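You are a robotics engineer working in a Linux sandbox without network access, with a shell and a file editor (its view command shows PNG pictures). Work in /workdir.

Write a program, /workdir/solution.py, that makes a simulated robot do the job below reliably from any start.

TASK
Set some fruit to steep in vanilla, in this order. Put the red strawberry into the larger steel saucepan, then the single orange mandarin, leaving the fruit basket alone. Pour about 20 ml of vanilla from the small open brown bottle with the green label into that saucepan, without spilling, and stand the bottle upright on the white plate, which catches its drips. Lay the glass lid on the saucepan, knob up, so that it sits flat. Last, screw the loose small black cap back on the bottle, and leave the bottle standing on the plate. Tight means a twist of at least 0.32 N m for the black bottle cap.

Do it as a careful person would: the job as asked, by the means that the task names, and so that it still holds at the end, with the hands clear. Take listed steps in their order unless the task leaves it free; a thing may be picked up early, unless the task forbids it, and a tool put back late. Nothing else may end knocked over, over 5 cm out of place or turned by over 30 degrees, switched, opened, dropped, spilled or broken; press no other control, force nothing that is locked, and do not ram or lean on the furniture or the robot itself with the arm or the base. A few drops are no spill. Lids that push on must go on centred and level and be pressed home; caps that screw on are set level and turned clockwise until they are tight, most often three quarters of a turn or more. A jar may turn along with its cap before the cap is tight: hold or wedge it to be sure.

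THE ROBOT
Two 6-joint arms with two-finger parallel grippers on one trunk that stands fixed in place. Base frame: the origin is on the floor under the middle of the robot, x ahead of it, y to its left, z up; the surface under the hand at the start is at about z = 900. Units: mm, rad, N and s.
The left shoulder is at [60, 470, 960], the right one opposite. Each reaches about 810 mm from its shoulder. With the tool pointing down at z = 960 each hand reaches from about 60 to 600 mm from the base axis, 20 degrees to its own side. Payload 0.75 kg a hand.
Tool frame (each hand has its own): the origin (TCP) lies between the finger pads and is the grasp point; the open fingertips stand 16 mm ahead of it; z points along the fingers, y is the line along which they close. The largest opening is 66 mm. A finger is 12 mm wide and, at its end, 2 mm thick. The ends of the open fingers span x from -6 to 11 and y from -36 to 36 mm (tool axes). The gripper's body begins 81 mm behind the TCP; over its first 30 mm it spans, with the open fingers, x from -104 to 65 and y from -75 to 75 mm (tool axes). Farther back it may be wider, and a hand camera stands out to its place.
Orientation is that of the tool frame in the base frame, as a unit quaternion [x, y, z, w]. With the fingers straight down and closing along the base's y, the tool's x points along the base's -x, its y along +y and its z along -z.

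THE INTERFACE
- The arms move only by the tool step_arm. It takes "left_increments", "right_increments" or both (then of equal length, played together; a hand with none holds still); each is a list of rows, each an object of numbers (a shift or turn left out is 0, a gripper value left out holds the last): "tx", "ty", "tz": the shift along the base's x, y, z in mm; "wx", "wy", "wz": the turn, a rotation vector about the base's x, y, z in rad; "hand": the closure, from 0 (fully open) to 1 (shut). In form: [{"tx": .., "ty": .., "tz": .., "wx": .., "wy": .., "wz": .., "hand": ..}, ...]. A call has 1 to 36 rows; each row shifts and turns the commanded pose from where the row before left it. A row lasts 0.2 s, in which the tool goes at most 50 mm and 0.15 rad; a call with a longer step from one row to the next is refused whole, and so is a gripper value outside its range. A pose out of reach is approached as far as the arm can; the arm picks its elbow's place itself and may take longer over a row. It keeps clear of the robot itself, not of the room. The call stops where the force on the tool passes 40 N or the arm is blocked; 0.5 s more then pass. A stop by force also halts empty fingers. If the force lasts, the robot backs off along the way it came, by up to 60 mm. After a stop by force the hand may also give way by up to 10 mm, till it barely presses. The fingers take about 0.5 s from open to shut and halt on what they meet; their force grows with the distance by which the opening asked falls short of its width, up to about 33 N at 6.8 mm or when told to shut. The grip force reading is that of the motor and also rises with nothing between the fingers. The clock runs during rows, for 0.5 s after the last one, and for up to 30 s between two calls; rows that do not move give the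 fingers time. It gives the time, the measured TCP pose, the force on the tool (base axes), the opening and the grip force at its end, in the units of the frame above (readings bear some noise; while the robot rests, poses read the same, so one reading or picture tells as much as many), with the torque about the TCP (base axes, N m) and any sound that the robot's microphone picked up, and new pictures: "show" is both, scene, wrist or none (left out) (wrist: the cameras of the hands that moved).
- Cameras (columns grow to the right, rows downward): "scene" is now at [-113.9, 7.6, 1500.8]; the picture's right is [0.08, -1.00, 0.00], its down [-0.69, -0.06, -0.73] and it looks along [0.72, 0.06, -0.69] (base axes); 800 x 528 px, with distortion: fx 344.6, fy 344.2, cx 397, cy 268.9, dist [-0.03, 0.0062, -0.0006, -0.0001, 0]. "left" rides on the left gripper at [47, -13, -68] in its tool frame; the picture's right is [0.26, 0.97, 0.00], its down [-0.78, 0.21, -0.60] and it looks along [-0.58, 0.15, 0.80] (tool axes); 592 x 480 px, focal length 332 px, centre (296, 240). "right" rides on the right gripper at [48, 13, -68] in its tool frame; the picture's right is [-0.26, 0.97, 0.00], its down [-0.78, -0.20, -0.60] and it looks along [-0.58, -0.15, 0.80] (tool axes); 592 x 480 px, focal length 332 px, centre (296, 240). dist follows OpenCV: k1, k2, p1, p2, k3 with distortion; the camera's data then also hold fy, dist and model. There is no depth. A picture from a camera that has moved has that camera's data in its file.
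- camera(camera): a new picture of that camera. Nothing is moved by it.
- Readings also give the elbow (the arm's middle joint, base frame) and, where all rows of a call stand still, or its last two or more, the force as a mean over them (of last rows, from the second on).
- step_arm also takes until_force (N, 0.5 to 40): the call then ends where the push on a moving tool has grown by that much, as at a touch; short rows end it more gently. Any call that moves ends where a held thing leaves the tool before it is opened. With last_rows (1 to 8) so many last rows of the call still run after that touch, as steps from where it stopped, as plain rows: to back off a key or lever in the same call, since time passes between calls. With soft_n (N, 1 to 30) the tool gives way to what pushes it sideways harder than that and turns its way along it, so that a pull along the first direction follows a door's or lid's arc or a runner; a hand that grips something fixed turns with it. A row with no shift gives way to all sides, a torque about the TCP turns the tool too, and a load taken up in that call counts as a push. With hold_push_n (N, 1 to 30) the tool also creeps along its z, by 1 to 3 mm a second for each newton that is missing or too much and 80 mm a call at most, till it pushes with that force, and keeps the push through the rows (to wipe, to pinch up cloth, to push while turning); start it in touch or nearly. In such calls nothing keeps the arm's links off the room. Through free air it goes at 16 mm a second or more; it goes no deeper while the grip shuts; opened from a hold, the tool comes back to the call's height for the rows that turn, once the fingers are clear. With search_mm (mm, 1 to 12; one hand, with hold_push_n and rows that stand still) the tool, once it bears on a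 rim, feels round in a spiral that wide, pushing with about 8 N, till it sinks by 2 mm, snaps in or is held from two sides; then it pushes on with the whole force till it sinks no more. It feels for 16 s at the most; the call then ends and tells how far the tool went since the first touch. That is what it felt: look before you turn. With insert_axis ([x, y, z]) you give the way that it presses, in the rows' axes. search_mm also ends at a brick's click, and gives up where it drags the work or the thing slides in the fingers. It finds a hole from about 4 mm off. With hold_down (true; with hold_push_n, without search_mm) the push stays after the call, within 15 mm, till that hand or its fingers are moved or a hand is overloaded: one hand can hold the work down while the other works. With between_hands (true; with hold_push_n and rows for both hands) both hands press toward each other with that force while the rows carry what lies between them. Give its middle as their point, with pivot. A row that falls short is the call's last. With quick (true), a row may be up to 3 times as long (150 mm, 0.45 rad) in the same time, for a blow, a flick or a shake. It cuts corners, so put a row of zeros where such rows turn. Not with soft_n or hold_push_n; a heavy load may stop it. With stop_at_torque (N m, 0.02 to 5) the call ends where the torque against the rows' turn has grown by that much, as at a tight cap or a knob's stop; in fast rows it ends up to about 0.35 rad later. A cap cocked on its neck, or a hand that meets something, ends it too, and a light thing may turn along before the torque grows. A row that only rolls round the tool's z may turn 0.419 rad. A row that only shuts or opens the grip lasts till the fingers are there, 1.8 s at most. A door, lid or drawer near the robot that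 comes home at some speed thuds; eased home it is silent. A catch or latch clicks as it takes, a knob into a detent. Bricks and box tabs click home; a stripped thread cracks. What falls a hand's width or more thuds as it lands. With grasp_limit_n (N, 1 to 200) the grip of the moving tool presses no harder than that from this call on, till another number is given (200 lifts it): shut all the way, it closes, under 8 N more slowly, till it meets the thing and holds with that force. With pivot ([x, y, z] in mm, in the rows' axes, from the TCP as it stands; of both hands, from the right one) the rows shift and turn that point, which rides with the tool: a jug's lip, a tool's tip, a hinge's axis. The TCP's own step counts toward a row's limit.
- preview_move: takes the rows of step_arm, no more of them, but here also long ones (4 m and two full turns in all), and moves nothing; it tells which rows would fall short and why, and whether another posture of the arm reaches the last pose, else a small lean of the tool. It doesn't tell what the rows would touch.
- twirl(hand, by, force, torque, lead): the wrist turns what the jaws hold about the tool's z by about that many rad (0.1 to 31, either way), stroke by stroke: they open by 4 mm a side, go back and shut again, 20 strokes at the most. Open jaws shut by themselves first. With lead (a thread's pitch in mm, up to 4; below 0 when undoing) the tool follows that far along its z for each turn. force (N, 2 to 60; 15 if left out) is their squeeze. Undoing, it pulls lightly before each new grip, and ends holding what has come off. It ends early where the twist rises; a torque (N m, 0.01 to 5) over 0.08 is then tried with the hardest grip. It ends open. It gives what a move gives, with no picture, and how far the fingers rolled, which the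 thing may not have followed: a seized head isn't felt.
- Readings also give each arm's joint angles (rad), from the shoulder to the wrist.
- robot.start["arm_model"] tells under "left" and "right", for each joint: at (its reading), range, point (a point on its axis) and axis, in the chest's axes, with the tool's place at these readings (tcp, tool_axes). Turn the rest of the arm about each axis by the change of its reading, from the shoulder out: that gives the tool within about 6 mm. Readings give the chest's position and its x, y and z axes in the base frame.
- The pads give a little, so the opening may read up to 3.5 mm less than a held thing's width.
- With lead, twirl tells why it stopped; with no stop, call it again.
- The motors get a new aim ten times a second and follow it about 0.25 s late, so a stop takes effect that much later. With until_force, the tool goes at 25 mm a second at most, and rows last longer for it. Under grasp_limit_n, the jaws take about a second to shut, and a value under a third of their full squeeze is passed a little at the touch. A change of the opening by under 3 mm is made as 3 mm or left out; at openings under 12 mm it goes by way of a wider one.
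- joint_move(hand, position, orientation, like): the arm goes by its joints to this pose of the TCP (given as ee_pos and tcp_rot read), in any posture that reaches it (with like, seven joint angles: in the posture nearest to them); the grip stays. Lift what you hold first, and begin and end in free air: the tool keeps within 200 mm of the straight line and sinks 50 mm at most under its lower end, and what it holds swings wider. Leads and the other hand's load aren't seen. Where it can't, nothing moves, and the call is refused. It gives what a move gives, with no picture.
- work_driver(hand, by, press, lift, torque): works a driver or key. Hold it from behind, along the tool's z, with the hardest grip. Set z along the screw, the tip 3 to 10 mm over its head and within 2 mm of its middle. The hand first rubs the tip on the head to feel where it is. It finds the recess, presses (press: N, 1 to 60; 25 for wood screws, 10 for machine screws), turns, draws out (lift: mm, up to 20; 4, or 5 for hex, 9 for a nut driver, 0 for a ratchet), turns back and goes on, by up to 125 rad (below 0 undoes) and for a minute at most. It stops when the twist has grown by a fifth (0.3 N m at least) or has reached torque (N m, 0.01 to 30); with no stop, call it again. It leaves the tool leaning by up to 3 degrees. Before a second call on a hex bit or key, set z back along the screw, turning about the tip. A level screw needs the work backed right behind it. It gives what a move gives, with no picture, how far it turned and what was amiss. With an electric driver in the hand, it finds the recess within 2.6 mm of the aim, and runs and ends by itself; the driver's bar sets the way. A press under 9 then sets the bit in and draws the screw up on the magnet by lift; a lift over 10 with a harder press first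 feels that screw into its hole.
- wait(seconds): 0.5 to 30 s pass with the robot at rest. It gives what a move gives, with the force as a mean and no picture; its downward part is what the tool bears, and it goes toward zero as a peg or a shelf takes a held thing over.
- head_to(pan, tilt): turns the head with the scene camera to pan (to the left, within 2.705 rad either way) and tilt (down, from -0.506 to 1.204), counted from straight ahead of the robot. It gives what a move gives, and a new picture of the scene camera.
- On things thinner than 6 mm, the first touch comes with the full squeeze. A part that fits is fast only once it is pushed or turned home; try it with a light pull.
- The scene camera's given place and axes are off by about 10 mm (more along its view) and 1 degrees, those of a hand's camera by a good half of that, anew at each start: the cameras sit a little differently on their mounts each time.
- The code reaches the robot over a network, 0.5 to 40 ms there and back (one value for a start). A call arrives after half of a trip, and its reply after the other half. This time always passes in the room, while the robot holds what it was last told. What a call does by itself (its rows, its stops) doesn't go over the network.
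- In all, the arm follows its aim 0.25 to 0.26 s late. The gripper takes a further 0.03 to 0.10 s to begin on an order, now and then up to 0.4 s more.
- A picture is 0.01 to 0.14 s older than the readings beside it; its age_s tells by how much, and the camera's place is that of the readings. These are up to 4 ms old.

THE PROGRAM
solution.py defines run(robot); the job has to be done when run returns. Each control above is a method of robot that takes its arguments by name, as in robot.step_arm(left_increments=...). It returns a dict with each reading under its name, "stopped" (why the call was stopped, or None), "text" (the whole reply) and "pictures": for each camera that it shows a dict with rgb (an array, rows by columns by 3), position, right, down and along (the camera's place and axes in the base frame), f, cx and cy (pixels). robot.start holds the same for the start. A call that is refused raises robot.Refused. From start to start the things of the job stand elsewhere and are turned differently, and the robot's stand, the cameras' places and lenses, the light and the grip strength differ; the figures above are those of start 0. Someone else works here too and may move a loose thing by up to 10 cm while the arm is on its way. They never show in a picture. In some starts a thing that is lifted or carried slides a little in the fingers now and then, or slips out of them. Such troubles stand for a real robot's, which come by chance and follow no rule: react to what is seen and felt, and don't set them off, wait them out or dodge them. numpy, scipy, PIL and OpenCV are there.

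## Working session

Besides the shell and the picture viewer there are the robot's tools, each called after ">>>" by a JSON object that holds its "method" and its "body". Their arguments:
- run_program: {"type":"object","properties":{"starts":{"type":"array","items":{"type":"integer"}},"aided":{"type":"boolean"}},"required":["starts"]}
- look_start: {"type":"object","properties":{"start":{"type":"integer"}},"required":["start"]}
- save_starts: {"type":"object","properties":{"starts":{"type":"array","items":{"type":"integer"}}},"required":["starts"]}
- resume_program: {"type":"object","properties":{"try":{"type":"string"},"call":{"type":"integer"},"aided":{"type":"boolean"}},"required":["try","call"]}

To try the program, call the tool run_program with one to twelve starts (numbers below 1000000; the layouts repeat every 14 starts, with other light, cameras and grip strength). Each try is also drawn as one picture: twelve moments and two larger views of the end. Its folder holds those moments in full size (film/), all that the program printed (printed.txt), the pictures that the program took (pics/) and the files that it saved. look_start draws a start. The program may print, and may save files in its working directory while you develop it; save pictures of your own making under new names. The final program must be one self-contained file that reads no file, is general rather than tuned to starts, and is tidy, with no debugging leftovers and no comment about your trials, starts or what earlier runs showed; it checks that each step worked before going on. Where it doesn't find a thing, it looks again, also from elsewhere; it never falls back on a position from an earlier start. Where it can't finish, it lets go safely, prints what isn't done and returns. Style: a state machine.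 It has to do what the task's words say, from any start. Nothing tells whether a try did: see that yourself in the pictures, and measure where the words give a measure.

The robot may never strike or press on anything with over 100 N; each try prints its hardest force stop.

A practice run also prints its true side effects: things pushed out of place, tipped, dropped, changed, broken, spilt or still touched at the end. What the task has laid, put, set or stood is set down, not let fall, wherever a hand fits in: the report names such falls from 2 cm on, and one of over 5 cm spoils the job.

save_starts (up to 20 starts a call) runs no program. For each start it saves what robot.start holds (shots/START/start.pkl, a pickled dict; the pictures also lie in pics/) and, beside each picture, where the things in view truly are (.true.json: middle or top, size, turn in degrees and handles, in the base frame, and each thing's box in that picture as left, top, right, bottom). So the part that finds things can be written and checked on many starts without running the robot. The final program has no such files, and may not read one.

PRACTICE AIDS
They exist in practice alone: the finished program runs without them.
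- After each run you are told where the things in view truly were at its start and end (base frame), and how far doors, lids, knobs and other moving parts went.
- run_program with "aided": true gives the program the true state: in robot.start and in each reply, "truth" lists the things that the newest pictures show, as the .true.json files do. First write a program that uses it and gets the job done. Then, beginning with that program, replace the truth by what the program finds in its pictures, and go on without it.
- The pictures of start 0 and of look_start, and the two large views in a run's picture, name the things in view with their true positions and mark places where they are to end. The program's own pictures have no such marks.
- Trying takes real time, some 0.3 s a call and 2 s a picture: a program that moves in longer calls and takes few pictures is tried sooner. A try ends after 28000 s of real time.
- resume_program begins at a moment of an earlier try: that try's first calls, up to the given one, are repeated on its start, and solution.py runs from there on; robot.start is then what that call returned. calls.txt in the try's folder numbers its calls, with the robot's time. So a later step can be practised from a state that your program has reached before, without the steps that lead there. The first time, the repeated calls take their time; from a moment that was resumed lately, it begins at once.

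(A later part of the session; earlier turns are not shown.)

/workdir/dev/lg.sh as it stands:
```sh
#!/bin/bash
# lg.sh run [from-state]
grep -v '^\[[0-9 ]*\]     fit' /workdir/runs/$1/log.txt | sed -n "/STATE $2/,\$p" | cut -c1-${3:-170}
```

```bash
cd /workdir/dev; cat parts/40_things.py parts/20_pictures.py
```

```text
# ----------------------------------------------------------------------------------------------
# The things of the job: their shapes, and how they are found in pictures
# ----------------------------------------------------------------------------------------------

# A thing's frame has its origin in the middle of its underside.
PAN_INSIDE, PAN_RIM, PAN_HEIGHT, PAN_FLOOR = 82.0, 89.2, 92.7, 4.0
PLATE_WELL, PLATE_RIM, PLATE_HEIGHT, PLATE_FLOOR = 66.0, 100.0, 20.4, 6.0
LID_RIM, LID_RIM_HEIGHT, KNOB_RADIUS, KNOB_HEIGHT = 89.9, 10.7, 21.0, 52.0
LID_SEAT = PAN_HEIGHT - 5.5     # how high the lid's underside lies when it is on the pan
BOTTLE_RADIUS, BOTTLE_HEIGHT, LABEL = 24.7, 123.5, (10.0, 65.5)
CAP_RADIUS, CAP_HEIGHT = 13.5, 16.0
LID_GLASS, MOUTH_OUTSIDE, MOUTH_INSIDE = 78.8, 10.0, 8.5
KNOB_PROFILE = ((0, 31.2), (11.8, 31.2), (8.8, 41.4), (12, 44.5), (19.1, 47), (20.3, 49), (20.8, 53.6),
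                (19.3, 56.7), (12.3, 58.6), (0, 58.6))
BOTTLE_PROFILE = ((0, 0), (22.5, 0), (24.7, 3), (24.7, 68), (23.5, 75), (21.5, 80.3), (16.5, 85.8),
                  (11.1, 90.7), (10.2, 95), (11.6, 107.2), (9.9, 111), (9.9, 123.5), (0, 123.5))
CAP_PROFILE = ((0, 0), (13.5, 0), (13.5, 14.8), (12.3, 16), (0, 16))
FRUIT = ("strawberry", "mandarin")
SMALL = FRUIT + ("bottle", "cap")
SEARCH_LOW, SEARCH_HIGH = np.array([220.0, -520.0]), np.array([780.0, 600.0])


def tone(picture, name):
    """Channels that are the higher, the more a pixel is bright, dark or warm; or all three colours."""
    if name not in picture.tones:
        r, g, b = cv2.split(cv2.GaussianBlur(picture.rgb.astype(np.float32), (0, 0), 0.6))
        picture.tones[name] = {"bright": lambda: [np.sqrt(r + g + b) / 14],
                               "dark": lambda: [np.sqrt(r + g + b) / -14],
                               "warm": lambda: [4 * (r - b) / (r + b + 300)],
                               "any": lambda: [np.sqrt(channel) / 8 for channel in (r, g, b)]}[name]()
    return picture.tones[name]


def coloured(picture, name):
    r, g, b = cv2.split(cv2.GaussianBlur(picture.rgb.astype(np.float32), (0, 0), 1.5))
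    if name == "red":
        return (r > 1.55 * g + 6) & (r > 1.55 * b + 6) & (g - b < 0.2 * (r - b))
    if name == "orange":
        return (r > 1.6 * b + 30) & (g - b > 0.2 * (r - b)) & (g - b < 0.75 * (r - b))
    return (g > 1.25 * r + 5) & (b > 1.1 * r + 2) & (b < 1.15 * g)


# An outline is a list of edges: the tone that is high inside, and points with their tangents and
# outward directions.

def radials(angles):
    return np.c_[np.cos(angles), np.sin(angles), 0 * angles]


def arc(name, radius, z, angles, outward=None):
    radial = radials(angles)
    outward = radial if outward is None else np.tile(outward, (len(angles), 1))
    return name, radius * radial + z * UP, np.cross(UP, radial), outward


def silhouette(name, profile, eye, spacing):
    """The edge, as seen from the eye, of a turned body with these corners (radius, z) from below up."""
    radius, z = np.transpose(profile)
    dr, dz = np.diff(radius), np.diff(z)
    facing, distance = np.arctan2(eye[1], eye[0]), np.hypot(eye[0], eye[1])
    halves = np.arccos(np.clip((dz * radius[:-1] + dr * (eye[2] - z[:-1])) / (dz * distance + 1e-9), -1, 1))
    normals = unit(np.c_[dz, -dr])
    rows = []    # angle, radius, z, the tangent's radial, round and upward parts, the normal's two

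    def shares(length):
        count = int(length / spacing + 0.5)
        return (np.arange(count) + 0.5) / max(count, 1)
    for k, half in enumerate(halves):
        if 0 < half < np.pi:
            rows += [(half, radius[k] + s * dr[k], z[k] + s * dz[k], dr[k], 0, dz[k], *normals[k])
                     for s in shares(np.hypot(dr[k], dz[k]))]
        if k:
            turn = halves[k - 1] - half
            rows += [(half + s * turn, radius[k], z[k], 0, 1, 0, *(normals[k] + normals[k - 1]))
                     for s in shares(abs(turn) * radius[k])]
    rows = np.tile(np.reshape(rows, (-1, 8)), (2, 1))
    radial = radials(facing + rows[:, 0] * np.repeat([1, -1], len(rows) // 2))
    points = rows[:, 1:2] * radial + rows[:, 2:3] * UP
    tangents = unit(rows[:, 3:4] * radial + rows[:, 4:5] * np.cross(UP, radial) + rows[:, 5:6] * UP)
    levels = np.arange(z[0] + 0.5, z[-1], 2)
    share = (levels - points[:, 2:]) / (eye[2] - points[:, 2:] + 1e-6)
    passing = np.linalg.norm(points[:, None, :2] + share[..., None] * (eye - points)[:, None, :2], axis=2)
    free = np.all(passing > np.interp(levels, z, radius) - 0.4, 1)
    return name, points[free], tangents[free], (rows[:, 6:7] * radial + rows[:, 7:8] * UP)[free]


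FULL_CIRCLE = np.linspace(0, 2 * np.pi, 120, endpoint=False)


def ring_outline(radius, z):
    return lambda eye: [arc("bright", radius, z, FULL_CIRCLE)]


def lid_outline(eye):
    """From above its steel ring, from close by its knob."""
    edges = []
    if eye[2] > 110:
        edges += [arc("bright", LID_RIM, LID_RIM_HEIGHT, FULL_CIRCLE), 
                  arc("any", LID_GLASS, LID_RIM_HEIGHT, FULL_CIRCLE[::2])]
    if np.linalg.norm(eye) < 330 or not edges:
        edges.append(silhouette("any", KNOB_PROFILE, eye, 3))
    return edges


def ball_outline(radius, half_height, middle):
    axes = np.array([radius, radius, half_height])

    def outline(eye):
        toward = (eye - middle * UP) / axes
        u = unit(np.cross(toward, [1.0, 0.1, 0.0]))
        angles = np.linspace(0, 2 * np.pi, 48, endpoint=False)[:, None]
        radial = np.cos(angles) * u + np.sin(angles) * np.cross(unit(toward), u)
        share = 1 / max(toward @ toward, 1.1)
        rim = share * toward + np.sqrt(1 - share) * radial
        return [("warm", rim * axes + middle * UP, unit(np.cross(toward, radial) * axes), radial)]
    return outline


def bottle_outline(eye):
    half = np.arccos(min(BOTTLE_RADIUS / (np.hypot(eye[0], eye[1]) + 1e-6), 1))
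    front = np.arctan2(eye[1], eye[0]) + half * np.linspace(-0.85, 0.85, int(10 * half))
    return [silhouette("any", BOTTLE_PROFILE, eye, 4),
            arc("bright", BOTTLE_RADIUS, LABEL[1], front, UP), arc("bright", BOTTLE_RADIUS, LABEL[0], front, -UP)]


def mouth_outline(_):
    return [arc("any", radius, 0, FULL_CIRCLE[::3]) for radius in (MOUTH_OUTSIDE, MOUTH_INSIDE)]


def cap_outline(eye):
    return [silhouette("dark", CAP_PROFILE, eye, 2.5)]


def probes(pictures, outline, pose):
    """For each edge in view: picture, tone, points, pixels, normals and pixels per mm; and how many
    whole outlines' worth that is."""
    found, visible = [], 0.0
    for picture in pictures:
        edges = outline(pose.local(picture.pose.p))
        for name, points, tangents, outwards in edges:
            uv, along, out = (picture.project(pose.place(points + 0.1 * d)) for d in (0, tangents, outwards))
            normals = (along - uv)[:, ::-1] * [1, -1]
            normals /= np.linalg.norm(normals, axis=1, keepdims=True) + 1e-9
            normals *= np.where(((out - uv) * normals).sum(1, keepdims=True) < 0, 1, -1)
            depth = picture.pose.local(pose.place(points))[:, 2]
            shown = picture.shows(uv, 4) & (depth > 25)
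            if shown.any():
                visible += shown.sum() / sum(len(edge[1]) for edge in edges)
                found.append((picture, name, points[shown], uv[shown], normals[shown],
                              picture.f / np.median(depth[shown])))
    return found, visible


def best_match(edges, guess, basis):
    """The step, among the likely ones, that lays the edges on the most contrast."""
    tables, slopes, pitches = [], [], []
    for picture, name, points, uv, normals, scale in edges:
        slope = np.transpose([((picture.project(guess.nudged(0.01 * column).place(points)) - uv) * normals).sum(1)
                              for column in basis.T]) * 100
        pitch = max(np.linalg.norm(slope, axis=1).max() / 20, 0.5)
        table = np.maximum(slopes_across(tone(picture, name), uv, normals, pitch * np.arange(-60, 61)), 0)
        table = (table / (table + 0.05)).astype(np.float32)
        tables.append(cv2.GaussianBlur(table, (13, 1), 1.6) - cv2.blur(table, (31, 1)))
        slopes.append(slope / pitch)
    table, slope = np.vstack(tables), np.vstack(slopes)
    _, strengths, directions = np.linalg.svd(slope, full_matrices=False)
    ranges = [np.linspace(-2.5, 2.5, 2 * int(1.2 * strength / np.sqrt(len(slope))) + 1) * (strength**2 > len(slope))
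              for strength in strengths[:3]]
    steps = np.stack(np.meshgrid(*ranges), -1).reshape(-1, len(ranges)) @ directions[:3]
    steps = steps[(steps**2).sum(1) < 8]
    columns = np.clip(np.round(steps @ slope.T).astype(int) + 60, 0, 120)
    return steps[np.argmax(table[np.arange(len(table)), columns].mean(1) - 0.003 * (steps**2).sum(1))]


def fit_outline(pictures, outline, guess, basis, slack=0.5):
    """Moves an outline onto the pictures' edges. The basis' columns are its likely shifts and turns.

    Returns the pose, the share of the visible outline that lies on edges, and how many whole
    outlines' worth was visible.
    """
    def misfit(x):
        pose = guess.nudged(basis @ x)
        return np.concatenate([((picture.project(pose.place(points)) - found) * normals).sum(1) / noise
                               for picture, points, found, normals, noise in seen] + [x])

    edges, visible = probes(pictures, outline, guess)
    if sum(len(edge[2]) for edge in edges) < 10:
        return guess, 0.0, visible
    step = best_match(edges, guess, basis)
    for reach in (2.5, 2.0):
        edges, visible = probes(pictures, outline, guess.nudged(basis @ step))
        seen = []
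        for picture, name, points, uv, normals, scale in edges:
            offset, slope = strongest_edges(tone(picture, name), uv, normals, max(2 * reach * slack * scale, reach))
            good = slope > 0.035
            seen.append((picture, points[good], (uv + offset[:, None] * normals)[good], normals[good],
                         np.hypot(0.5, scale * slack)))
        if sum(len(edge[1]) for edge in seen) < 10:
            return guess, 0.0, visible
        step = least_squares(misfit, step, loss="cauchy", max_nfev=8).x
    fitting = np.sum(np.abs(misfit(step)[:-len(step)]) < 1.1)
    return guess.nudged(basis @ step), fitting / sum(len(edge[2]) for edge in edges), visible


def sliding(spread):
    """The basis of a thing that may stand elsewhere on its floor."""
    return spread * np.eye(6)[:, :2]


def about(basis, pivot, origin):
    """A basis of shifts and turns of the pivot, as those of the origin."""
    return np.vstack([basis[:3] + np.cross(basis[3:].T, origin - pivot).T, basis[3:]])


def blob_guesses(colour, height, area):
    """Places under patches of a colour that have about the right size."""
    def guesses(pictures, floor):
        found = []
        for picture in pictures:
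            mask = cv2.morphologyEx((coloured(picture, colour) & picture.clear).astype(np.uint8),
                                    cv2.MORPH_CLOSE, np.ones((7, 7), np.uint8))
            _, _, stats, middles = cv2.connectedComponentsWithStats(mask)
            for pixels, uv in zip(stats[1:, 4], middles[1:]):
                point = picture.on_level(uv, floor + height)
                share = pixels * (picture.pose.local(point)[2] / picture.f) ** 2 / area
                if pixels > 25 and 0.12 < share < 2.5:
                    if colour == "teal":
                        point = point + 18 * unit(at_height(point - picture.pose.p, 0))
                    found.append((abs(np.log(share)), at_height(point, floor)))
        return [point for _, point in sorted(found, key=lambda entry: entry[0])]
    return guesses


def ring_guesses(name, radius, height):
    """Places where the pictures, laid flat at the ring's height, show a circle of its size."""
    pitch = min(2.5, radius / 9)
    size = ((SEARCH_HIGH - SEARCH_LOW) / pitch).astype(int)
    y, x = np.mgrid[-int(radius / pitch) - 3:int(radius / pitch) + 4,
                    -int(radius / pitch) - 3:int(radius / pitch) + 4].astype(np.float32) + 1e-3
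    ring = np.exp(-0.5 * (np.hypot(x, y) - radius / pitch) ** 2)
    ring /= ring.sum()

    def guesses(pictures, floor):
        votes, voters = 0.0, 0.3
        for picture in pictures:
            view = floor + height, SEARCH_LOW, size, pitch
            flat = picture.from_above(tone(picture, name)[0], *view)
            valid = cv2.erode(picture.from_above(picture.clear.astype(np.float32), *view), np.ones((3, 3)))
            rows, columns = np.indices(flat.shape)
            points = np.stack([columns * pitch + SEARCH_LOW[0], rows * pitch + SEARCH_LOW[1],
                               np.full(flat.shape, floor + height)], -1)
            valid = ((valid > 0.99) & (picture.pose.local(points)[..., 2] > 10)).astype(np.float32)
            gy, gx = np.gradient(cv2.GaussianBlur(flat, (0, 0), 0.7))
            weight = valid / (np.hypot(gx, gy) + 0.08)
            votes = votes - sum(cv2.filter2D(g * weight, -1, ring * d / np.hypot(x, y),
                                             borderType=cv2.BORDER_CONSTANT) for g, d in ((gx, x), (gy, y)))
            voters = voters + cv2.filter2D(valid, -1, ring, borderType=cv2.BORDER_CONSTANT)
        score = (votes / voters).astype(np.float32)
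        peaks = np.argwhere((score == cv2.dilate(score, np.ones((15, 15)))) & (score > 0.08))
        peaks = peaks[np.argsort(-score[tuple(peaks.T)])]
        return [at_height(peak[::-1] * pitch + SEARCH_LOW, floor) for peak in peaks]
    return guesses


class Kind:
    """How a thing looks, and the columns (radius, height) that it fills."""

    def __init__(self, guesses, outline, slack, columns, colour=None, share=0.0):
        self.guesses, self.outline, self.slack, self.columns = guesses, outline, slack, columns
        self.colour, self.share = colour, share
        self.middle = np.vstack([edge[1] for edge in outline(np.array([500.0, 0, 500]))])[:, 2].mean()

    def shows_colour(self, picture, pose):
        points = np.vstack([edge[1] for edge in self.outline(pose.local(picture.pose.p))])
        inside = picture.clear & ~picture.hiding(pose.place(points)).clear
        return inside.sum() > 30 and coloured(picture, self.colour)[inside].mean() > self.share

    def fit(self, pictures, guess, basis):
        """Like fit_outline; the colour of a thing that has one counts for it or against it."""
        pose, support, visible = fit_outline(pictures, self.outline, guess, basis, self.slack)
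        if self.colour:
            support += 0.15 if any(self.shows_colour(picture, pose) for picture in pictures) else -0.15
        return pose, support, visible


KINDS = {
    "plate": Kind(ring_guesses("bright", PLATE_RIM, PLATE_HEIGHT), ring_outline(PLATE_RIM, PLATE_HEIGHT),
                  0.6, []),
    "pan": Kind(ring_guesses("bright", PAN_RIM, PAN_HEIGHT), ring_outline(PAN_RIM, PAN_HEIGHT), 0.6,
                [(PAN_RIM, PAN_HEIGHT)]),
    "lid": Kind(ring_guesses("bright", LID_RIM, LID_RIM_HEIGHT), lid_outline, 0.5,
                [(LID_RIM, 16), (60, 30), (KNOB_RADIUS, 58)]),
    "strawberry": Kind(blob_guesses("red", 20, 1250), ball_outline(18.3, 22, 18.5), 1.8, [(22, 44)], "red", 0.4),
    "mandarin": Kind(blob_guesses("orange", 23, 2800), ball_outline(32, 27.5, 22.5), 1.5, [(31, 46)], "orange", 0.4),
    "bottle": Kind(blob_guesses("teal", 34, 1100), bottle_outline, 0.5,
                   [(BOTTLE_RADIUS, 85), (13, BOTTLE_HEIGHT)], "teal", 0.02),
    "cap": Kind(ring_guesses("dark", CAP_RADIUS + 1, CAP_HEIGHT - 5), cap_outline, 0.4,
                [(CAP_RADIUS, CAP_HEIGHT)]),
}


def find(name, pictures, floor=COUNTER, near=None, within=140, least=0.45):
    """The place of a thing that stands on the floor, or None where the pictures do not show it."""
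    kind = KINDS[name]
    tried, best = [], (max(least, 0.45), None)

    def guesses():
        if near is not None:
            yield at_height(near, floor)
        yield from kind.guesses(pictures, floor)
    for guess in guesses():
        if (np.any(guess[:2] < SEARCH_LOW) or np.any(guess[:2] > SEARCH_HIGH)
                or near is not None and flat_distance(guess, near) > within
                or any(flat_distance(guess, other) < 10 for other in tried)):
            continue
        pose, support, visible = kind.fit(pictures, Pose(guess), sliding(6))
        note("fit", name, guess, pose, support, visible)
        if support > 0.75 and visible > 0.14 and near is not None and flat_distance(pose.p, near) < 5:
            return pose.p
        tried.append(pose.p if support > 0.6 else np.zeros(3))
        best = max(best, (support * min(visible / 0.6, 1), pose.p), key=lambda option: option[0])
        if len(tried) > 4:
            break
    return best[1]


def true_scale(pictures):
    """By how much the pictures' common frame must grow for the steel rings to have their known size."""
    ratios = []
    for name in ("pan", "lid"):
        place = find(name, pictures)
        for picture in pictures if place is not None else ():
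            toward = np.r_[unit(picture.pose.p - place), 0, 0, 0]
            pose, support, visible = fit_outline([picture], KINDS[name].outline, Pose(place),
                                                 np.c_[sliding(1.5), 3 * toward])
            if support > 0.6 and visible > 0.75:
                ratios.append((picture.pose.p[2] - pose.p[2]) / (picture.pose.p[2] - COUNTER))
    return np.clip(np.median(ratios), 0.985, 1.015) if ratios else 1.0


# ----------------------------------------------------------------------------------------------
# Pictures, and where the hand cameras sit on the hands
# ----------------------------------------------------------------------------------------------

NOMINAL_MOUNT = {
    hand: Pose([47.7, 12.65 * s, -67.7], Rotation.from_matrix(np.transpose(
        [[-0.2557 * s, 0.9668, 0.0], [-0.7755, -0.2052 * s, -0.5971], [-0.5772, -0.1526 * s, 0.8022]]
    )).as_matrix()) for hand, s in INWARD.items()}

# The three outline edges of a finger that its camera sees: back, inner side and tip (tool frame,
# y counted from the half opening), with the number of points probed on each.
FINGER_EDGES = ((np.array([[9.32, 4.09, 10.5], [14.36, 14.95, -14.5]]), 16),
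                (np.array([[-3.17, 0.43, 10.5], [-15.85, 3.95, -24.5]]), 22),
                (np.array([[4.1, -0.03, 15.42], [-1.9, -0.03, 15.08]]), 6))
FINGER_CORNERS = np.array([[8.4, 0, 15.6], [8.4, 2.5, 15.6], [-1.6, 0, 15.1], [-1.6, 2.5, 15.1],
                           [19, 6, -38], [19, 24, -38], [-22, 5, -42], [-22, 26, -42],
                           [28, 6, -50], [28, 27, -50], [-30, 8, -62], [-30, 28, -62]])


def sample(image, uv):
    return map_coordinates(image, [uv[..., 1], uv[..., 0]], order=1, mode="nearest")


class Picture:
    """An undistorted picture with the pose of its camera."""

    def __init__(self, data, hand=None, opening=MAX_OPENING):
        self.hand, self.opening = hand, opening
        self.f, self.centre = float(data["f"]), np.array([data["cx"], data["cy"]], float)
        self.K = np.array([[self.f, 0, data["cx"]], [0, self.f, data["cy"]], [0, 0, 1.0]])
        self.rgb = np.ascontiguousarray(data["rgb"], np.uint8)
        if "dist" in data:
            lens = self.K.copy()
            lens[1, 1] = data.get("fy", self.f)
            self.rgb = cv2.undistort(self.rgb, lens, np.array(data["dist"], float), None, self.K)
        self.grey = cv2.cvtColor(self.rgb, cv2.COLOR_RGB2GRAY).astype(np.float32)
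        axes = np.stack([data["right"], data["down"], data["along"]], 1)
        self.pose = Pose(data["position"], Rotation.from_matrix(axes).as_matrix())
        self.clear = np.ones(self.grey.shape, bool)
        self.located, self.tones = False, {}

    def project(self, points, pose=None):
        seen = (pose or self.pose).local(points)
        return seen[..., :2] / np.maximum(seen[..., 2:], 1e-3) * self.f + self.centre

    def rays(self, uv):
        flat = (np.asarray(uv, float) - self.centre) / self.f
        return np.concatenate([flat, np.ones_like(flat[..., :1])], -1) @ self.pose.R.T

    def on_level(self, uv, z=COUNTER):
        rays = self.rays(uv)
        return self.pose.p + rays * (z - self.pose.p[2]) / np.minimum(rays[..., 2:], -1e-3)

    def shows(self, uv, border=2):
        """Which pixel positions lie in the picture and are not behind a finger."""
        height, width = self.grey.shape
        inside = np.all((uv >= border) & (uv <= np.array([width, height]) - 1 - border), -1)
        at = np.where(inside[..., None], np.round(uv), 0).astype(int)
        return inside & self.clear[at[..., 1], at[..., 0]]

    def mask_fingers(self, mount):
        mask = np.zeros(self.grey.shape, np.uint8)
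        for side in (-1, 1):
            corners = (FINGER_CORNERS + [0, self.opening / 2, 0]) * [1, side, 1]
            uv = np.clip(self.project(corners, mount), -4000, 4000).astype(np.int32)
            for part in (uv[:8], uv[4:]):
                cv2.fillConvexPoly(mask, cv2.convexHull(part), 1)
        self.clear = cv2.dilate(mask, np.ones((7, 7), np.uint8)) == 0

    def hiding(self, *clouds):
        """A copy of the picture in which what lies behind these clouds of points counts as not shown."""
        mask = np.zeros(self.grey.shape, np.uint8)
        for points in clouds:
            uv = self.project(points[self.pose.local(points)[:, 2] > 10])
            if len(uv):
                cv2.fillConvexPoly(mask, cv2.convexHull(np.clip(uv, -4000, 4000).astype(np.int32)), 1)
        hidden = copy.copy(self)
        hidden.clear = self.clear & (mask == 0)
        return hidden

    def from_above(self, image, z, low, size, pitch):
        """The image as seen on the level z: columns along x, rows along y, from the corner low."""
        level = np.array([[pitch, 0, low[0]], [0, pitch, low[1]], [0, 0, z]], float)
        level[:, 2] -= self.pose.p
        return cv2.warpPerspective(image, self.K @ self.pose.R.T @ level, tuple(int(n) for n in size),
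                                   flags=cv2.INTER_LINEAR | cv2.WARP_INVERSE_MAP)


def slopes_across(channels, uv, normals, steps):
    """How steeply the image rises along each normal; of several channels, how steeply it changes."""
    along = normals[:, None, None, ::-1] * [1, -1] * np.array([-1.5, 0, 1.5])[:, None]
    probes = (uv[:, None] + steps[:, None] * normals[:, None])[:, :, None] + along
    slopes = np.array([np.gradient(sample(image, probes).mean(2), steps, axis=1) for image in channels])
    return slopes[0] if len(channels) == 1 else np.sqrt((slopes**2).mean(0))


def strongest_edges(channels, uv, normals, reach):
    """Along each normal: the offset of the steepest slope, and that slope."""
    steps = np.arange(-reach, reach + 0.01, 0.25)
    slope = slopes_across(channels, uv, normals, steps)
    peak = slope.max(1)
    near = np.abs(steps - steps[slope.argmax(1)][:, None]) < 2
    weight = np.clip(slope - 0.5 * peak[:, None], 0, None) * near
    return (weight * steps).sum(1) / (weight.sum(1) + 1e-9), peak


def calibrate_mount(hand, pictures):
    """The camera's pose in the tool frame, from the outlines of the fingers against the wall."""
    nominal = NOMINAL_MOUNT[hand]
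    edges = []
    for picture in pictures:
        smooth = cv2.GaussianBlur(picture.grey, (0, 0), 0.7)
        slopes = np.gradient(cv2.GaussianBlur(np.log(smooth + 25), (0, 0), 3))
        for side in (-1, 1):
            for index, (ends, count) in enumerate(FINGER_EDGES):
                points = np.linspace(*(ends + [0, picture.opening / 2, 0]) * [1, side, 1], count)
                along = unit(np.diff(picture.project(points[[0, -1]], nominal), axis=0)[0])
                normal = np.array([-along[1], along[0]]) * side * (1 if index else -1)
                rise = np.clip(slopes[1] * normal[0] + slopes[0] * normal[1], -0.05, 0.08)
                edges.append((picture, smooth, rise, points, normal))
    grid = np.mgrid[-16:16.1:1, -16:16.1:1, -16:16.1:2].reshape(3, -1).T
    score = sum(sample(rise, picture.project(points - grid[:, None], nominal)).mean(1)
                for picture, _, rise, points, _ in edges)
    step = np.r_[grid[np.argmax(score)], 0, 0, 0]

    def misfit(x):
        gaps = []
        for picture, ends, found in seen:
            a, b = picture.project(ends, nominal.nudged(x))
            gaps.append((found - a) @ (unit(b - a)[::-1] * [1, -1]))
        return np.r_[np.concatenate(gaps), x[:3] / 25, x[3:] / 0.035]

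    for reach in (10, 5, 3):
        seen = []
        for picture, smooth, _, points, normal in edges:
            uv = picture.project(points, nominal.nudged(step))
            offset, slope = strongest_edges([smooth], uv, np.tile(normal, (len(uv), 1)), reach)
            good = (slope > 3) & picture.shows(uv, 8)
            seen.append((picture, points[[0, -1]], (uv + offset[:, None] * normal)[good]))
        step = least_squares(misfit, step, loss="cauchy", f_scale=reach / 6, x_scale="jac").x
    if np.sum(np.abs(misfit(step)) < 0.7) < 0.7 * sum(len(edge[3]) for edge in edges):
        raise Trouble(f"the {hand} camera does not see its fingers clearly")
    return nominal.nudged(step)
```

```bash
cd /workdir/dev; cat parts/30_map.py; cat t8.py t23.py lib.py v.py
```

```text
# ----------------------------------------------------------------------------------------------
# The speckles of the counter as a map, which tells where a hand camera truly is
# ----------------------------------------------------------------------------------------------

MAP_LOW, MAP_HIGH = np.array([200.0, -800.0]), np.array([950.0, 850.0])
POSE_SPREAD = np.array([5.0, 5.0, 5.0, 0.04, 0.04, 0.04])


class Speckles:
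    """Features of the counter: places, directions, descriptors and how blurred each was seen."""

    def __init__(self, xy=np.zeros((0, 2)), angle=(), look=np.zeros((0, 128), np.float32), blur=()):
        self.xy, self.angle, self.look, self.blur = xy, np.array(angle), look, np.array(blur)

    def __getitem__(self, index):
        return Speckles(self.xy[index], self.angle[index], self.look[index], self.blur[index])

    def __add__(self, other):
        return Speckles(np.r_[self.xy, other.xy], np.r_[self.angle, other.angle],
                        np.r_[self.look, other.look], np.r_[self.blur, other.blur])

    def points(self):
        return np.c_[self.xy, np.full(len(self.xy), COUNTER)]


def pixel_footprint(picture, points):
    """How many mm of the counter one pixel covers at these points, in the worse direction."""
    offset = points - picture.pose.p
    depth = offset @ picture.pose.R[:, 2]
    size = depth / picture.f * np.linalg.norm(offset, axis=-1) / max(picture.pose.p[2] - COUNTER, 1)
    return np.where(depth > 10, size, np.inf)


def find_speckles(picture):
    """SIFT features of the picture laid flat on the counter at 1 mm a pixel."""
    grid = np.mgrid[MAP_LOW[0]:MAP_HIGH[0]:10, MAP_LOW[1]:MAP_HIGH[1]:10, COUNTER:COUNTER + 1]
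    grid = grid.reshape(3, -1).T
    grid = grid[(pixel_footprint(picture, grid) < 2.2) & picture.shows(picture.project(grid))]
    if len(grid) < 15:
        return Speckles()
    low = grid[:, :2].min(0) - 10
    size = (grid[:, :2].max(0) + 10 - low).astype(int)
    fine = picture.from_above(picture.grey, COUNTER, low - 1 / 3, 3 * size, 1 / 3)
    flat = np.log(cv2.resize(fine, tuple(size), interpolation=cv2.INTER_AREA) + 20)
    rows, columns = np.indices(flat.shape)
    points = np.stack([columns + low[0], rows + low[1], np.full(flat.shape, COUNTER)], -1)
    valid = picture.from_above(picture.clear.astype(np.float32), COUNTER, low, size, 1.0) > 0.99
    valid = (valid & (pixel_footprint(picture, points) < 2.2)).astype(np.float32)
    mean = cv2.GaussianBlur(flat * valid, (0, 0), 6) / (cv2.GaussianBlur(valid, (0, 0), 6) + 1e-6)
    detail = cv2.GaussianBlur((flat - mean) * valid, (0, 0), 0.7)
    contrast = 30 / max(1.48 * np.median(np.abs(detail[valid > 0])), 0.02)
    image = np.clip(detail * contrast + 100, 0, 255).astype(np.uint8)
    sift = cv2.SIFT_create(3500, contrastThreshold=0.025, enable_precise_upscale=True)
    keys, looks = sift.detectAndCompute(image, cv2.erode(valid.astype(np.uint8), np.ones((9, 9))))
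    if looks is None:
        return Speckles()
    found = Speckles(np.array([k.pt for k in keys]) + low, [k.angle for k in keys], looks)
    found.blur = pixel_footprint(picture, found.points())
    return found


def match_speckles(a, b, gate):
    """Index pairs of features that look alike and agree on one distortion of the counter."""
    first, second = [], []
    if len(a.xy) and len(b.xy):
        cells = np.floor(a.xy / 60).astype(int)
        for cell in np.unique(cells, axis=0):
            i = np.flatnonzero(np.all(cells == cell, 1))
            j = np.flatnonzero(np.all(np.abs(b.xy - (cell + 0.5) * 60) < 30 + gate, 1))
            if len(j) < 2:
                continue
            unlike = 2 * 512.0**2 - 2 * a.look[i] @ b.look[j].T
            unlike[np.abs((a.angle[i, None] - b.angle[j] + 180) % 360 - 180) > 25] = 1e7
            best = j[unlike.argmin(1)]
            elsewhere = flat_distance(b.xy[best, None], b.xy[j]) > 2
            good = unlike.min(1) < np.minimum(0.62 * np.where(elsewhere, unlike, 1e7).min(1), 260**2)
            first.extend(i[good])
            second.extend(best[good])
    first, second = np.array(first, int), np.array(second, int)
    if len(first) >= 12:
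        warp, agree = cv2.findHomography(a.xy[first], b.xy[second], cv2.USAC_MAGSAC, 1.0)
        if warp is not None and agree.sum() >= 12:
            return first[agree.ravel() > 0], second[agree.ravel() > 0]
    return first[:0], second[:0]


def counter_jacobian(picture, points):
    """How the counter points that pixels look at move when the camera's pose is nudged."""
    arm = points - picture.pose.p
    moves = np.zeros((len(points), 3, 6))
    moves[:, :, :3] = np.eye(3)
    moves[:, :, 3:] = np.cross(np.eye(3), arm[:, None]).transpose(0, 2, 1)
    return moves[:, :2] - (arm[:, :2] / arm[:, 2:])[:, :, None] * moves[:, 2:]


class CounterMap:
    def __init__(self, pictures):
        """Adjusts the poses of overlapping pictures till they agree on the counter."""
        guesses = [picture.pose for picture in pictures]
        for gate in (70, 6):
            found = [find_speckles(picture) for picture in pictures]
            pixels = [picture.project(own.points()) for picture, own in zip(pictures, found)]
            links = []
            for a in range(len(pictures)):
                for b in range(a):
                    i, j = match_speckles(found[a], found[b], gate)
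                    if len(i):
                        noise = 0.1 + 0.15 * np.hypot(found[a].blur[i], found[b].blur[j])
                        links.append((a, b, pixels[a][i], pixels[b][j], noise))
            self.adjust(pictures, guesses, links)
        self.speckles = Speckles()
        for index, (picture, own, uv) in enumerate(zip(pictures, found, pixels)):
            picture.located = sum(len(link[4]) for link in links if index in link[:2]) > 60
            if picture.located:
                own.xy = picture.on_level(uv)[:, :2]
                self.speckles += own

    @staticmethod
    def adjust(pictures, guesses, links):
        for tolerance in (100, 100, 20, 8, 3, 2, 2, 2):
            weight = np.tile(POSE_SPREAD**-2, len(pictures))
            normal = np.diag(weight)
            pull = weight * np.concatenate([p.pose.step_to(g) for p, g in zip(pictures, guesses)])
            for a, b, uv_a, uv_b, noise in links:
                at_a, at_b = pictures[a].on_level(uv_a), pictures[b].on_level(uv_b)
                gap = (at_b - at_a)[:, :2] / noise[:, None]
                J = np.concatenate([counter_jacobian(pictures[a], at_a),
                                    -counter_jacobian(pictures[b], at_b)], 2) / noise[:, None, None]
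                # Gaps count relative to the cameras' height, or the map would gain by shrinking.
                height = pictures[a].pose.p[2] + pictures[b].pose.p[2] - 2 * COUNTER
                J[:, :, [2, 8]] += gap[:, :, None] / height
                trust = 1 / (1 + (gap**2).sum(1) / tolerance**2)
                index = np.r_[6 * a:6 * a + 6, 6 * b:6 * b + 6]
                normal[np.ix_(index, index)] += np.einsum("n,nij,nik->jk", trust, J, J)
                pull[index] += np.einsum("n,nij,ni->j", trust, J, gap)
            for picture, step in zip(pictures, np.linalg.solve(normal, pull).reshape(-1, 6)):
                picture.pose = picture.pose.nudged(step)

    def rescale(self, pictures, factor):
        """Grows the map, and the pictures' poses with it, about its middle."""
        middle = at_height(self.speckles.xy.mean(0), COUNTER)
        self.speckles.xy = middle[:2] + factor * (self.speckles.xy - middle[:2])
        for picture in pictures:
            picture.pose = Pose(middle + factor * (picture.pose.p - middle), picture.pose.R)

    def locate(self, picture):
        """Corrects the picture's guessed pose; what it shows for the first time joins the map."""
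        guess = picture.pose
        own = find_speckles(picture)
        uv = picture.project(own.points())
        i, j = match_speckles(own, self.speckles, 40)
        if not len(i):
            return
        noise = 0.1 + 0.15 * np.hypot(own.blur[i], self.speckles.blur[j])
        for tolerance in (100, 100, 10, 3, 2, 2):
            points = picture.on_level(uv[i])
            gap = (self.speckles.xy[j] - points[:, :2]) / noise[:, None]
            J = counter_jacobian(picture, points) / noise[:, None, None]
            trust = 1 / (1 + (gap**2).sum(1) / tolerance**2)
            normal = np.diag(POSE_SPREAD**-2) + np.einsum("n,nij,nik->jk", trust, J, J)
            pull = picture.pose.step_to(guess) / POSE_SPREAD**2 + np.einsum("n,nij,ni->j", trust, J, gap)
            picture.pose = picture.pose.nudged(np.linalg.solve(normal, pull))
        picture.spread = np.sqrt(np.diag(np.linalg.inv(normal)))
        picture.matches = len(i)
        picture.located = (np.sum(trust > 0.4) >= 12 and np.all(picture.spread < POSE_SPREAD / 5)
                           and np.all(np.abs(guess.step_to(picture.pose)) < 4 * POSE_SPREAD))
        if not picture.located:
            picture.pose = guess
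        elif np.all(picture.spread < POSE_SPREAD / 40):
            own.xy = picture.on_level(uv)[:, :2]
            self.speckles += own[cKDTree(own.xy[i]).query(own.xy)[0] > 8]


from lib import *
LAY="""0:(351,-232)|(610,30)|(563,234)|(431,-210)|(395,-10)|(395,-62)|(401,246); 1:(339,-162)|(631,138)|(580,300)|(408,-121)|(373,76)|(321,80)|(399,334); 2:(374,39)|(610,230)|(556,432)|(485,-83)|(395,190)|(395,138)|(420,400); 3:(320,-243)|(610,30)|(566,181)|(500,-159)|(395,-10)|(395,-62)|(371,237); 4:(427,-158)|(610,30)|(580,200)|(509,-198)|(395,-10)|(395,-62)|(441,251); 5:(297,-224)|(610,30)|(563,228)|(460,-255)|(373,-12)|(425,-8)|(383,231); 6:(356,-222)|(610,80)|(555,316)|(525,-216)|(360,42)|(358,94)|(387,278); 7:(329,-232)|(615,16)|(556,245)|(470,-316)|(377,-18)|(325,-15)|(400,228); 8:(424,-285)|(610,-20)|(569,125)|(541,-335)|(373,-114)|(422,-98)|(390,205); 9:(294,-306)|(610,-20)|(563,222)|(545,-209)|(395,-60)|(395,-112)|(362,186); 10:(452,-222)|(610,30)|(560,188)|(529,-199)|(395,-10)|(395,-62)|(365,228); 11:(315,-209)|(609,91)|(568,267)|(443,-152)|(374,5)|(322,4)|(403,299); 12:(412,-211)|(610,30)|(551,203)|(480,-210)|(371,-1)|(367,51)|(376,243); 13:(369,-250)|(610,80)|(569,277)|(414,-123)|(393,65)|(341,60)|(414,305)"""
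def rooms():
    for l in LAY.split('; '):
        k,v=l.split(':');r=Room()
        for n,p in zip(('strawberry','pan','mandarin','bottle','plate','cap','lid'),v.split('|')): r.places[n]=np.array([*eval(p),906 if n=='cap' else 900.])
        yield int(k),r
def tl(p): return round(np.degrees(angle_between(p.R[:,2],-UP)))
if __name__=='__main__':
  for k,r in rooms():
    t=time.time();out=[]
    for n in GRIPS:
        o=n[:3]
        for h in HANDS:
            s=plan_grasp(r,h,n)
            if s: o+=' %s%d/%.1f'%(h[0],tl(s.down),s.cost)
        out.append(o)
    t1=time.time()
    for n in ('strawberry','mandarin'):
        for h in HANDS:
            d=plan_descent(r,h,n,np.array([3,0,6.]))
            out.append('%s%s %s'%(n[0],h[0],d and '%.0f@%d'%(d.fall,tl(d.poses[-1]))))
    t2=time.time()
    for h in HANDS:
        p=plan_pouring(r,h,GRIPS['bottle'].hold(np.radians(70)));out.append('P%s %s'%(h[0],p and '%.1f z%.0f t%d w%d'%(p.cost,p.upright.p[2],tl(p.upright),p.way)))
    print(k,'|'.join(out),'%.1f %.1f %.1f'%(t1-t,t2-t1,time.time()-t2))
from lib import *
from t8 import rooms
R=dict(rooms())
room=Room();room.places=dict(R[3].places)
for d in (600,640,660,670,680,690,705,720):
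    room.places['pan']=at_height(SHOULDER['left']+d*heading(-0.67),900)
    print(d,[round(plan_descent(room,'left',n,GRIPS[n].hold(0).place(GRIPS[n].height*UP)).fall) for n in FRUIT],end='; ')
print()
for k in range(14):
    P=R[k].places;pan=P['pan'];out=[]
    for h in HANDS:
        d=flat_distance(pan,SHOULDER[h]);new=pan-40*heading(bearing(h,pan))
        out.append('%s %.0f gaps %s'%(h[0],d,{n[:4]:round(flat_distance(new,P[n])-84-r) for n,r in (('plate',100),('mandarin',31),('bottle',25),('lid',90))}) if d<745 else '')
    print(k,pan[:2].round(),*out)
import glob,pickle,time,os
_src=''.join(open(f).read() for f in sorted(glob.glob('/workdir/dev/parts/*.py')))
open('/tmp/_lib.py','w').write(_src)
exec(compile(_src,'/tmp/_lib.py','exec'))
def note(*a): pass
np.set_printoptions(precision=2,suppress=True,linewidth=200)
def save(rgb,path='/tmp/a.png'): cv2.imwrite(path,np.ascontiguousarray(rgb[...,::-1]))
def tile(ims,cols,scale=1.0):
    ims=list(ims)
    while len(ims)%cols: ims.append(np.zeros_like(ims[0]))
    im=np.vstack([np.hstack(ims[k:k+cols]) for k in range(0,len(ims),cols)])
    return cv2.resize(im,None,fx=scale,fy=scale,interpolation=cv2.INTER_AREA if scale<1 else cv2.INTER_CUBIC)
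def loadkeep(path):
    out=[]
    for k in pickle.load(open(path,'rb')):
        row=[]
        for x in k:
            if isinstance(x,dict) and 'rgb' in x and 'pose' in x:
                p=Picture.__new__(Picture);p.__dict__.update(x);p.pose=Pose(*x['pose']);p.tones={};p.grey=cv2.cvtColor(p.rgb,cv2.COLOR_RGB2GRAY).astype(np.float32);p.clear=np.unpackbits(x['clear'])[:p.grey.size].reshape(p.grey.shape)>0;x=p
            elif isinstance(x,tuple) and len(x)==2 and getattr(x[1],'shape',0)==(3,3): x=Pose(*x)
            row.append(x)
        out.append(row)
    return out
TN={'pan':'saucepan','plate':'side plate','lid':'saucepan lid','strawberry':'strawberry','mandarin':'mandarin','bottle':'vanilla extract bottle','cap':'black bottle cap'}
def overlay(p,outline,pose,r,size=260,z=25,img=None,gamma=0.7):
    c=pose.place([0,0,z]);uv=p.project(c);k=size/2/(r*p.f/max(p.pose.local(c)[2],30))
    M=np.array([[k,0,size/2-k*uv[0]],[0,k,size/2-k*uv[1]]])
    im=cv2.warpAffine(p.rgb if img is None else img,M,(size,size),flags=cv2.INTER_CUBIC);im=(255*(im/255.)**gamma).astype(np.uint8)
    for n,pts,_,_ in outline(pose.local(p.pose.p)):
        for q in p.project(pose.place(pts))*k+M[:,2]:
            if np.all(np.abs(q)<2000): cv2.circle(im,tuple(int(round(v)) for v in q),1,(255,0,255),-1)
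    return im
def tonergb(p,n): return np.repeat(np.clip(tone(p,n)*100+60,0,255).astype(np.uint8)[...,None],3,2)
from lib import *
import sys
def draw(p,outline,pose,im=None,col=(255,0,255),gamma=0.6):
    if im is None: im=(255*(p.rgb/255.)**gamma).astype(np.uint8)
    for n,pts,_,_ in outline(pose.local(p.pose.p)):
        for q in p.project(pose.place(pts)):
            if np.all(np.abs(q)<2000): cv2.circle(im,tuple(int(round(v)) for v in q),1,col,-1)
    return im
def show(k):
    p=k[1]
    if k[0]=='sight' and k[3] is not None: im=draw(p,KINDS[k[2]].outline,Pose(k[3]))
    elif k[0]=='fit': im=draw(p,mouth_outline if k[2]=='mouth' else KINDS[k[2]].outline,k[3])
    elif k[0]=='hold': p=copy.copy(p);p.pose=k[3];im=draw(p,KINDS[k[2]].outline,k[4])
    else: im=(255*(p.rgb/255.)**0.6).astype(np.uint8)
    im=cv2.resize(im,(592,480));cv2.putText(im,'%s %s'%(k[0],k[-1] if isinstance(k[-1],int) else ''),(5,20),0,0.7,(255,255,0),2);return im
if __name__=='__main__':
    ims=[]
    for a in sys.argv[3:]:
        run,ns=a.split(':');K=loadkeep(glob.glob('/workdir/runs/%s*/keep.pkl'%run)[0])
        for n in ns.split(','):
            ims+=[show(k) for k in K if (k[0]==n if n.isalpha() else isinstance(k[-1],int) and k[-1]==int(n))][:(9 if n.isalpha() else 1)]
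    save(tile(ims,int(sys.argv[1]),float(sys.argv[2])))
```

```bash
cd /workdir/dev; PYTHONPATH=. python t23.py; ls ../runs | tail -12; ls ../runs/028_start9; cat ../runs/028_start9/printed.txt | tail; ./lg.sh 028_start9 take_fruit 150 | head -120
```

```text
025_start3
026_start31
027_start0
027_start1
027_start31
027_start7
027_start8
027_start9
028_start0
028_start7
028_start8
028_start9
calls.txt
film
film.png
keep.pkl
log.txt
map.pkl
pics
printed.txt
solution.py
state_115.pkl
state_129.pkl
state_182.pkl
state_43.pkl
state_56.pkl
state_72.pkl
state_85.pkl
[182 271] poured 21.016853904553685
sim 296 s, real 534 s
[43 63] STATE take_fruit
[46 85]   sight strawberry [ 298.5 -306.8  900. ] truth ([294.0, -306.0, 922.0], 0) [1893]
[49 88]   align strawberry True [0.1 0.4 0. ] [0. 0. 0.] 1.15 1.00 ([294.0, -306.0, 922.0], 0)
[50 90]   settled right [-0.2  0.4 -0.5] [-0.1  0.   0.1] 0
[52 91]   align strawberry True [0.1 0.2 0. ] [0. 0. 0.] 1.13 1.00 ([294.0, -306.0, 922.0], 0)
[53 92]   settled right [-0.   0.4 -0. ] [-0.1 -0.1  0.1] 1
[54 97]   took strawberry right w34.8 tilt 0 [0.6 0.9 1.6] [ 0.2 -0.1  0.2]
[56 98] STATE lower_fruit
[58 102]   sight pan [614.5 -19.9 900. ] truth ([693.0, -20.0, 949.0], 0) [906]
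[61 105]   sight pan [615.5 -19.7 900. ] truth ([693.0, -20.0, 949.0], 0) [0]
[66 110]   settled right [-0.4  0.8 -3.7] [0.1 0.  0.1] 4
[67 113]   descended fall 41 [0.5 0.4 3.6] [-0.1 -0.1 -0.1]
[68 115] TRUTH moved strawberry [586.0, -40.0, 963.0] [568.0, -55.0, 921.0] 100 tcp [array([589.2, -40.5, 971. ]), array([ 350.8,  427.2, 1169.6])]
[69 117] STOP stopped in row 6 (right hand): the force on the tool passed its limit at 40 N (the readings are spans [595, 504]
[72 124] STATE take_fruit
[75 131]   sight mandarin [566.7 221.1 900. ] truth ([563.0, 222.0, 923.0], 0) [1264]
[78 134]   align mandarin True [0.4 0.4 0. ] [0. 0. 0.] 1.15 1.00 ([563.0, 222.0, 923.0], 0)
[79 136]   settled left [ 0.6 -0.3 -0.2] [0.2 0.1 0.2] 0
[81 137]   align mandarin True [-0.4  0.1  0. ] [0. 0. 0.] 1.15 0.92 ([563.0, 222.0, 923.0], 0)
[82 138]   settled left [0.4 0.3 1. ] [ 0.2  0.1 -0.1] 1
[83 140]   took mandarin left w59.4 tilt 12 [0.8 0.1 1.7] [-0.1  0.2  0.1]
[85 142] STATE lower_fruit
[87 145]   sight pan None truth ([693.0, -20.0, 949.0], 0) [304]
[99 162]   sight pan [613.7 -21.2 900. ] truth ([693.0, -20.0, 949.0], 0) [2543, 2553]
[102 165]   sight pan [612.5 -19.9 900. ] truth ([693.0, -20.0, 949.0], 0) [0]
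[107 171]   settled left [ 0.  -0.1 -0.4] [ 0.2  0.1 -0. ] 4
[108 173]   descended fall 47 [ 0. -2. -3.] [ 0.2  0.4 -0.4]
[109 176] TRUTH moved mandarin [588.0, -1.0, 978.0] [599.0, -8.0, 928.0] 0 tcp [array([ 632.5, -293.1, 1132. ]), array([588.7,   2.9, 987.6])]
[112 185] STOP stopped in row 3 (left hand): the force on the tool passed its limit at 40 N (the readings are  spans [505, 599]
[115 194] STATE take_bottle
[118 203]   sight bottle [ 549.4 -208.4  900. ] truth ([545.0, -209.0, 962.0], 0) [1592]
[119 203]   pour options [(np.float64(3.6), 'right', -1, np.float64(-1.4)), (np.float64(3.4), 'right', 1, np.float64(1.4)), (np.float64(11.7), 'left',
[122 211]   align bottle True [-0.3 -0.9 -0.6] [ 0.   0.1 -0. ] 0.91 0.71 ([545.0, -209.0, 962.0], 0)
[123 213]   settled right [0.5 0.9 0.9] [-0.  -0.1  0.3] 0
[125 214]   align bottle False [0.6 2.6 0.7] [ 0.4 -0.1 -0.1] 0.91 0.88 ([545.0, -209.0, 962.0], 0)
[126 215]   settled right [0.6 0.1 0.7] [0.1 0.  0.2] 1
[127 217]   took bottle right w46.4 tilt 70 [-0.9 -0.1  0.1] [-0.   0.1  0.2]
[129 218]   hold bottle w46.4 [-0.1 -0.   0.2] [-0.  -0.1  0. ] 0.81 0.69 False ([545.0, -209.0, 977.0], 1)
[129 218] STATE pour
[132 224]   sight pan [613.6 -20.7 900. ] truth ([693.0, -20.0, 949.0], 0) [1554]
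[134 228]   hold bottle w46.4 [ 0.1 -0.1 -0.1] [ 0.   0.  -0.1] 0.85 0.70 False ([559.0, 25.0, 1070.0], 8)
[134 228]   settled right [ 2.2 -1.7  2.3] [-0.1 -0.3 -0.3] 0
[135 228]   sight pan [613.7 -20.5 900. ] truth ([693.0, -20.0, 949.0], 0) [1610]
[139 236]   pouring tilt 77.0 stains 0 ([563.0, 25.0, 1067.0], 78)
[141 238]   pouring tilt 77.4 stains 0 ([563.0, 25.0, 1067.0], 78)
[143 238]   pouring tilt 77.9 stains 0 ([563.0, 25.0, 1066.0], 78)
[145 240]   pouring tilt 78.4 stains 0 ([563.0, 25.0, 1064.0], 79)
[147 241]   pouring tilt 78.4 stains 0 ([563.0, 25.0, 1065.0], 79)
[149 242]   pouring tilt 79.0 stains 2 ([563.0, 26.0, 1066.0], 80)
[151 243]   pouring tilt 79.8 stains 2 ([563.0, 26.0, 1066.0], 80)
[153 244]   pouring tilt 79.8 stains 2 ([563.0, 26.0, 1066.0], 80)
[155 245]   pouring tilt 79.9 stains 2 ([563.0, 26.0, 1066.0], 80)
[157 246]   pouring tilt 80.4 stains 2 ([563.0, 26.0, 1066.0], 81)
[159 247]   pouring tilt 81.4 stains 2 ([563.0, 26.0, 1066.0], 82)
[161 248]   pouring tilt 81.4 stains 2 ([563.0, 26.0, 1065.0], 82)
[163 249]   pouring tilt 81.4 stains 6 ([563.0, 26.0, 1065.0], 82)
[165 250]   pouring tilt 82.7 stains 2 ([563.0, 26.0, 1064.0], 83)
[167 251]   pouring tilt 82.4 stains 0 ([563.0, 26.0, 1063.0], 83)
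[169 252]   pouring tilt 83.1 stains 0 ([563.0, 26.0, 1064.0], 84)
[171 253]   pouring tilt 83.2 stains 0 ([563.0, 26.0, 1064.0], 84)
[173 254]   pouring tilt 83.9 stains 37 ([563.0, 26.0, 1064.0], 84)
[175 255]   pouring tilt 84.0 stains 261 ([563.0, 26.0, 1064.0], 84)
[178 264]   pouring tilt 87.8 stains 2541 ([563.0, 26.0, 1062.0], 88)
[182 271] STATE stand_bottle
[182 271] END
[182 271] poured 21.016853904553685
[187 296] emptied 127.04005473135975Traceback (most recent call last):
  File "/workdir/dev/t23.py", line 1, in <module>
    from lib import *
  File "/workdir/dev/lib.py", line 4, in <module>
    exec(compile(_src,'/tmp/_lib.py','exec'))
    ~~~~^^^^^^^^^^^^^^^^^^^^^^^^^^^^^^^^^^^^^
  File "/tmp/_lib.py", line 3, in <module>
    import cv2
ModuleNotFoundError: No module named 'cv2'
```

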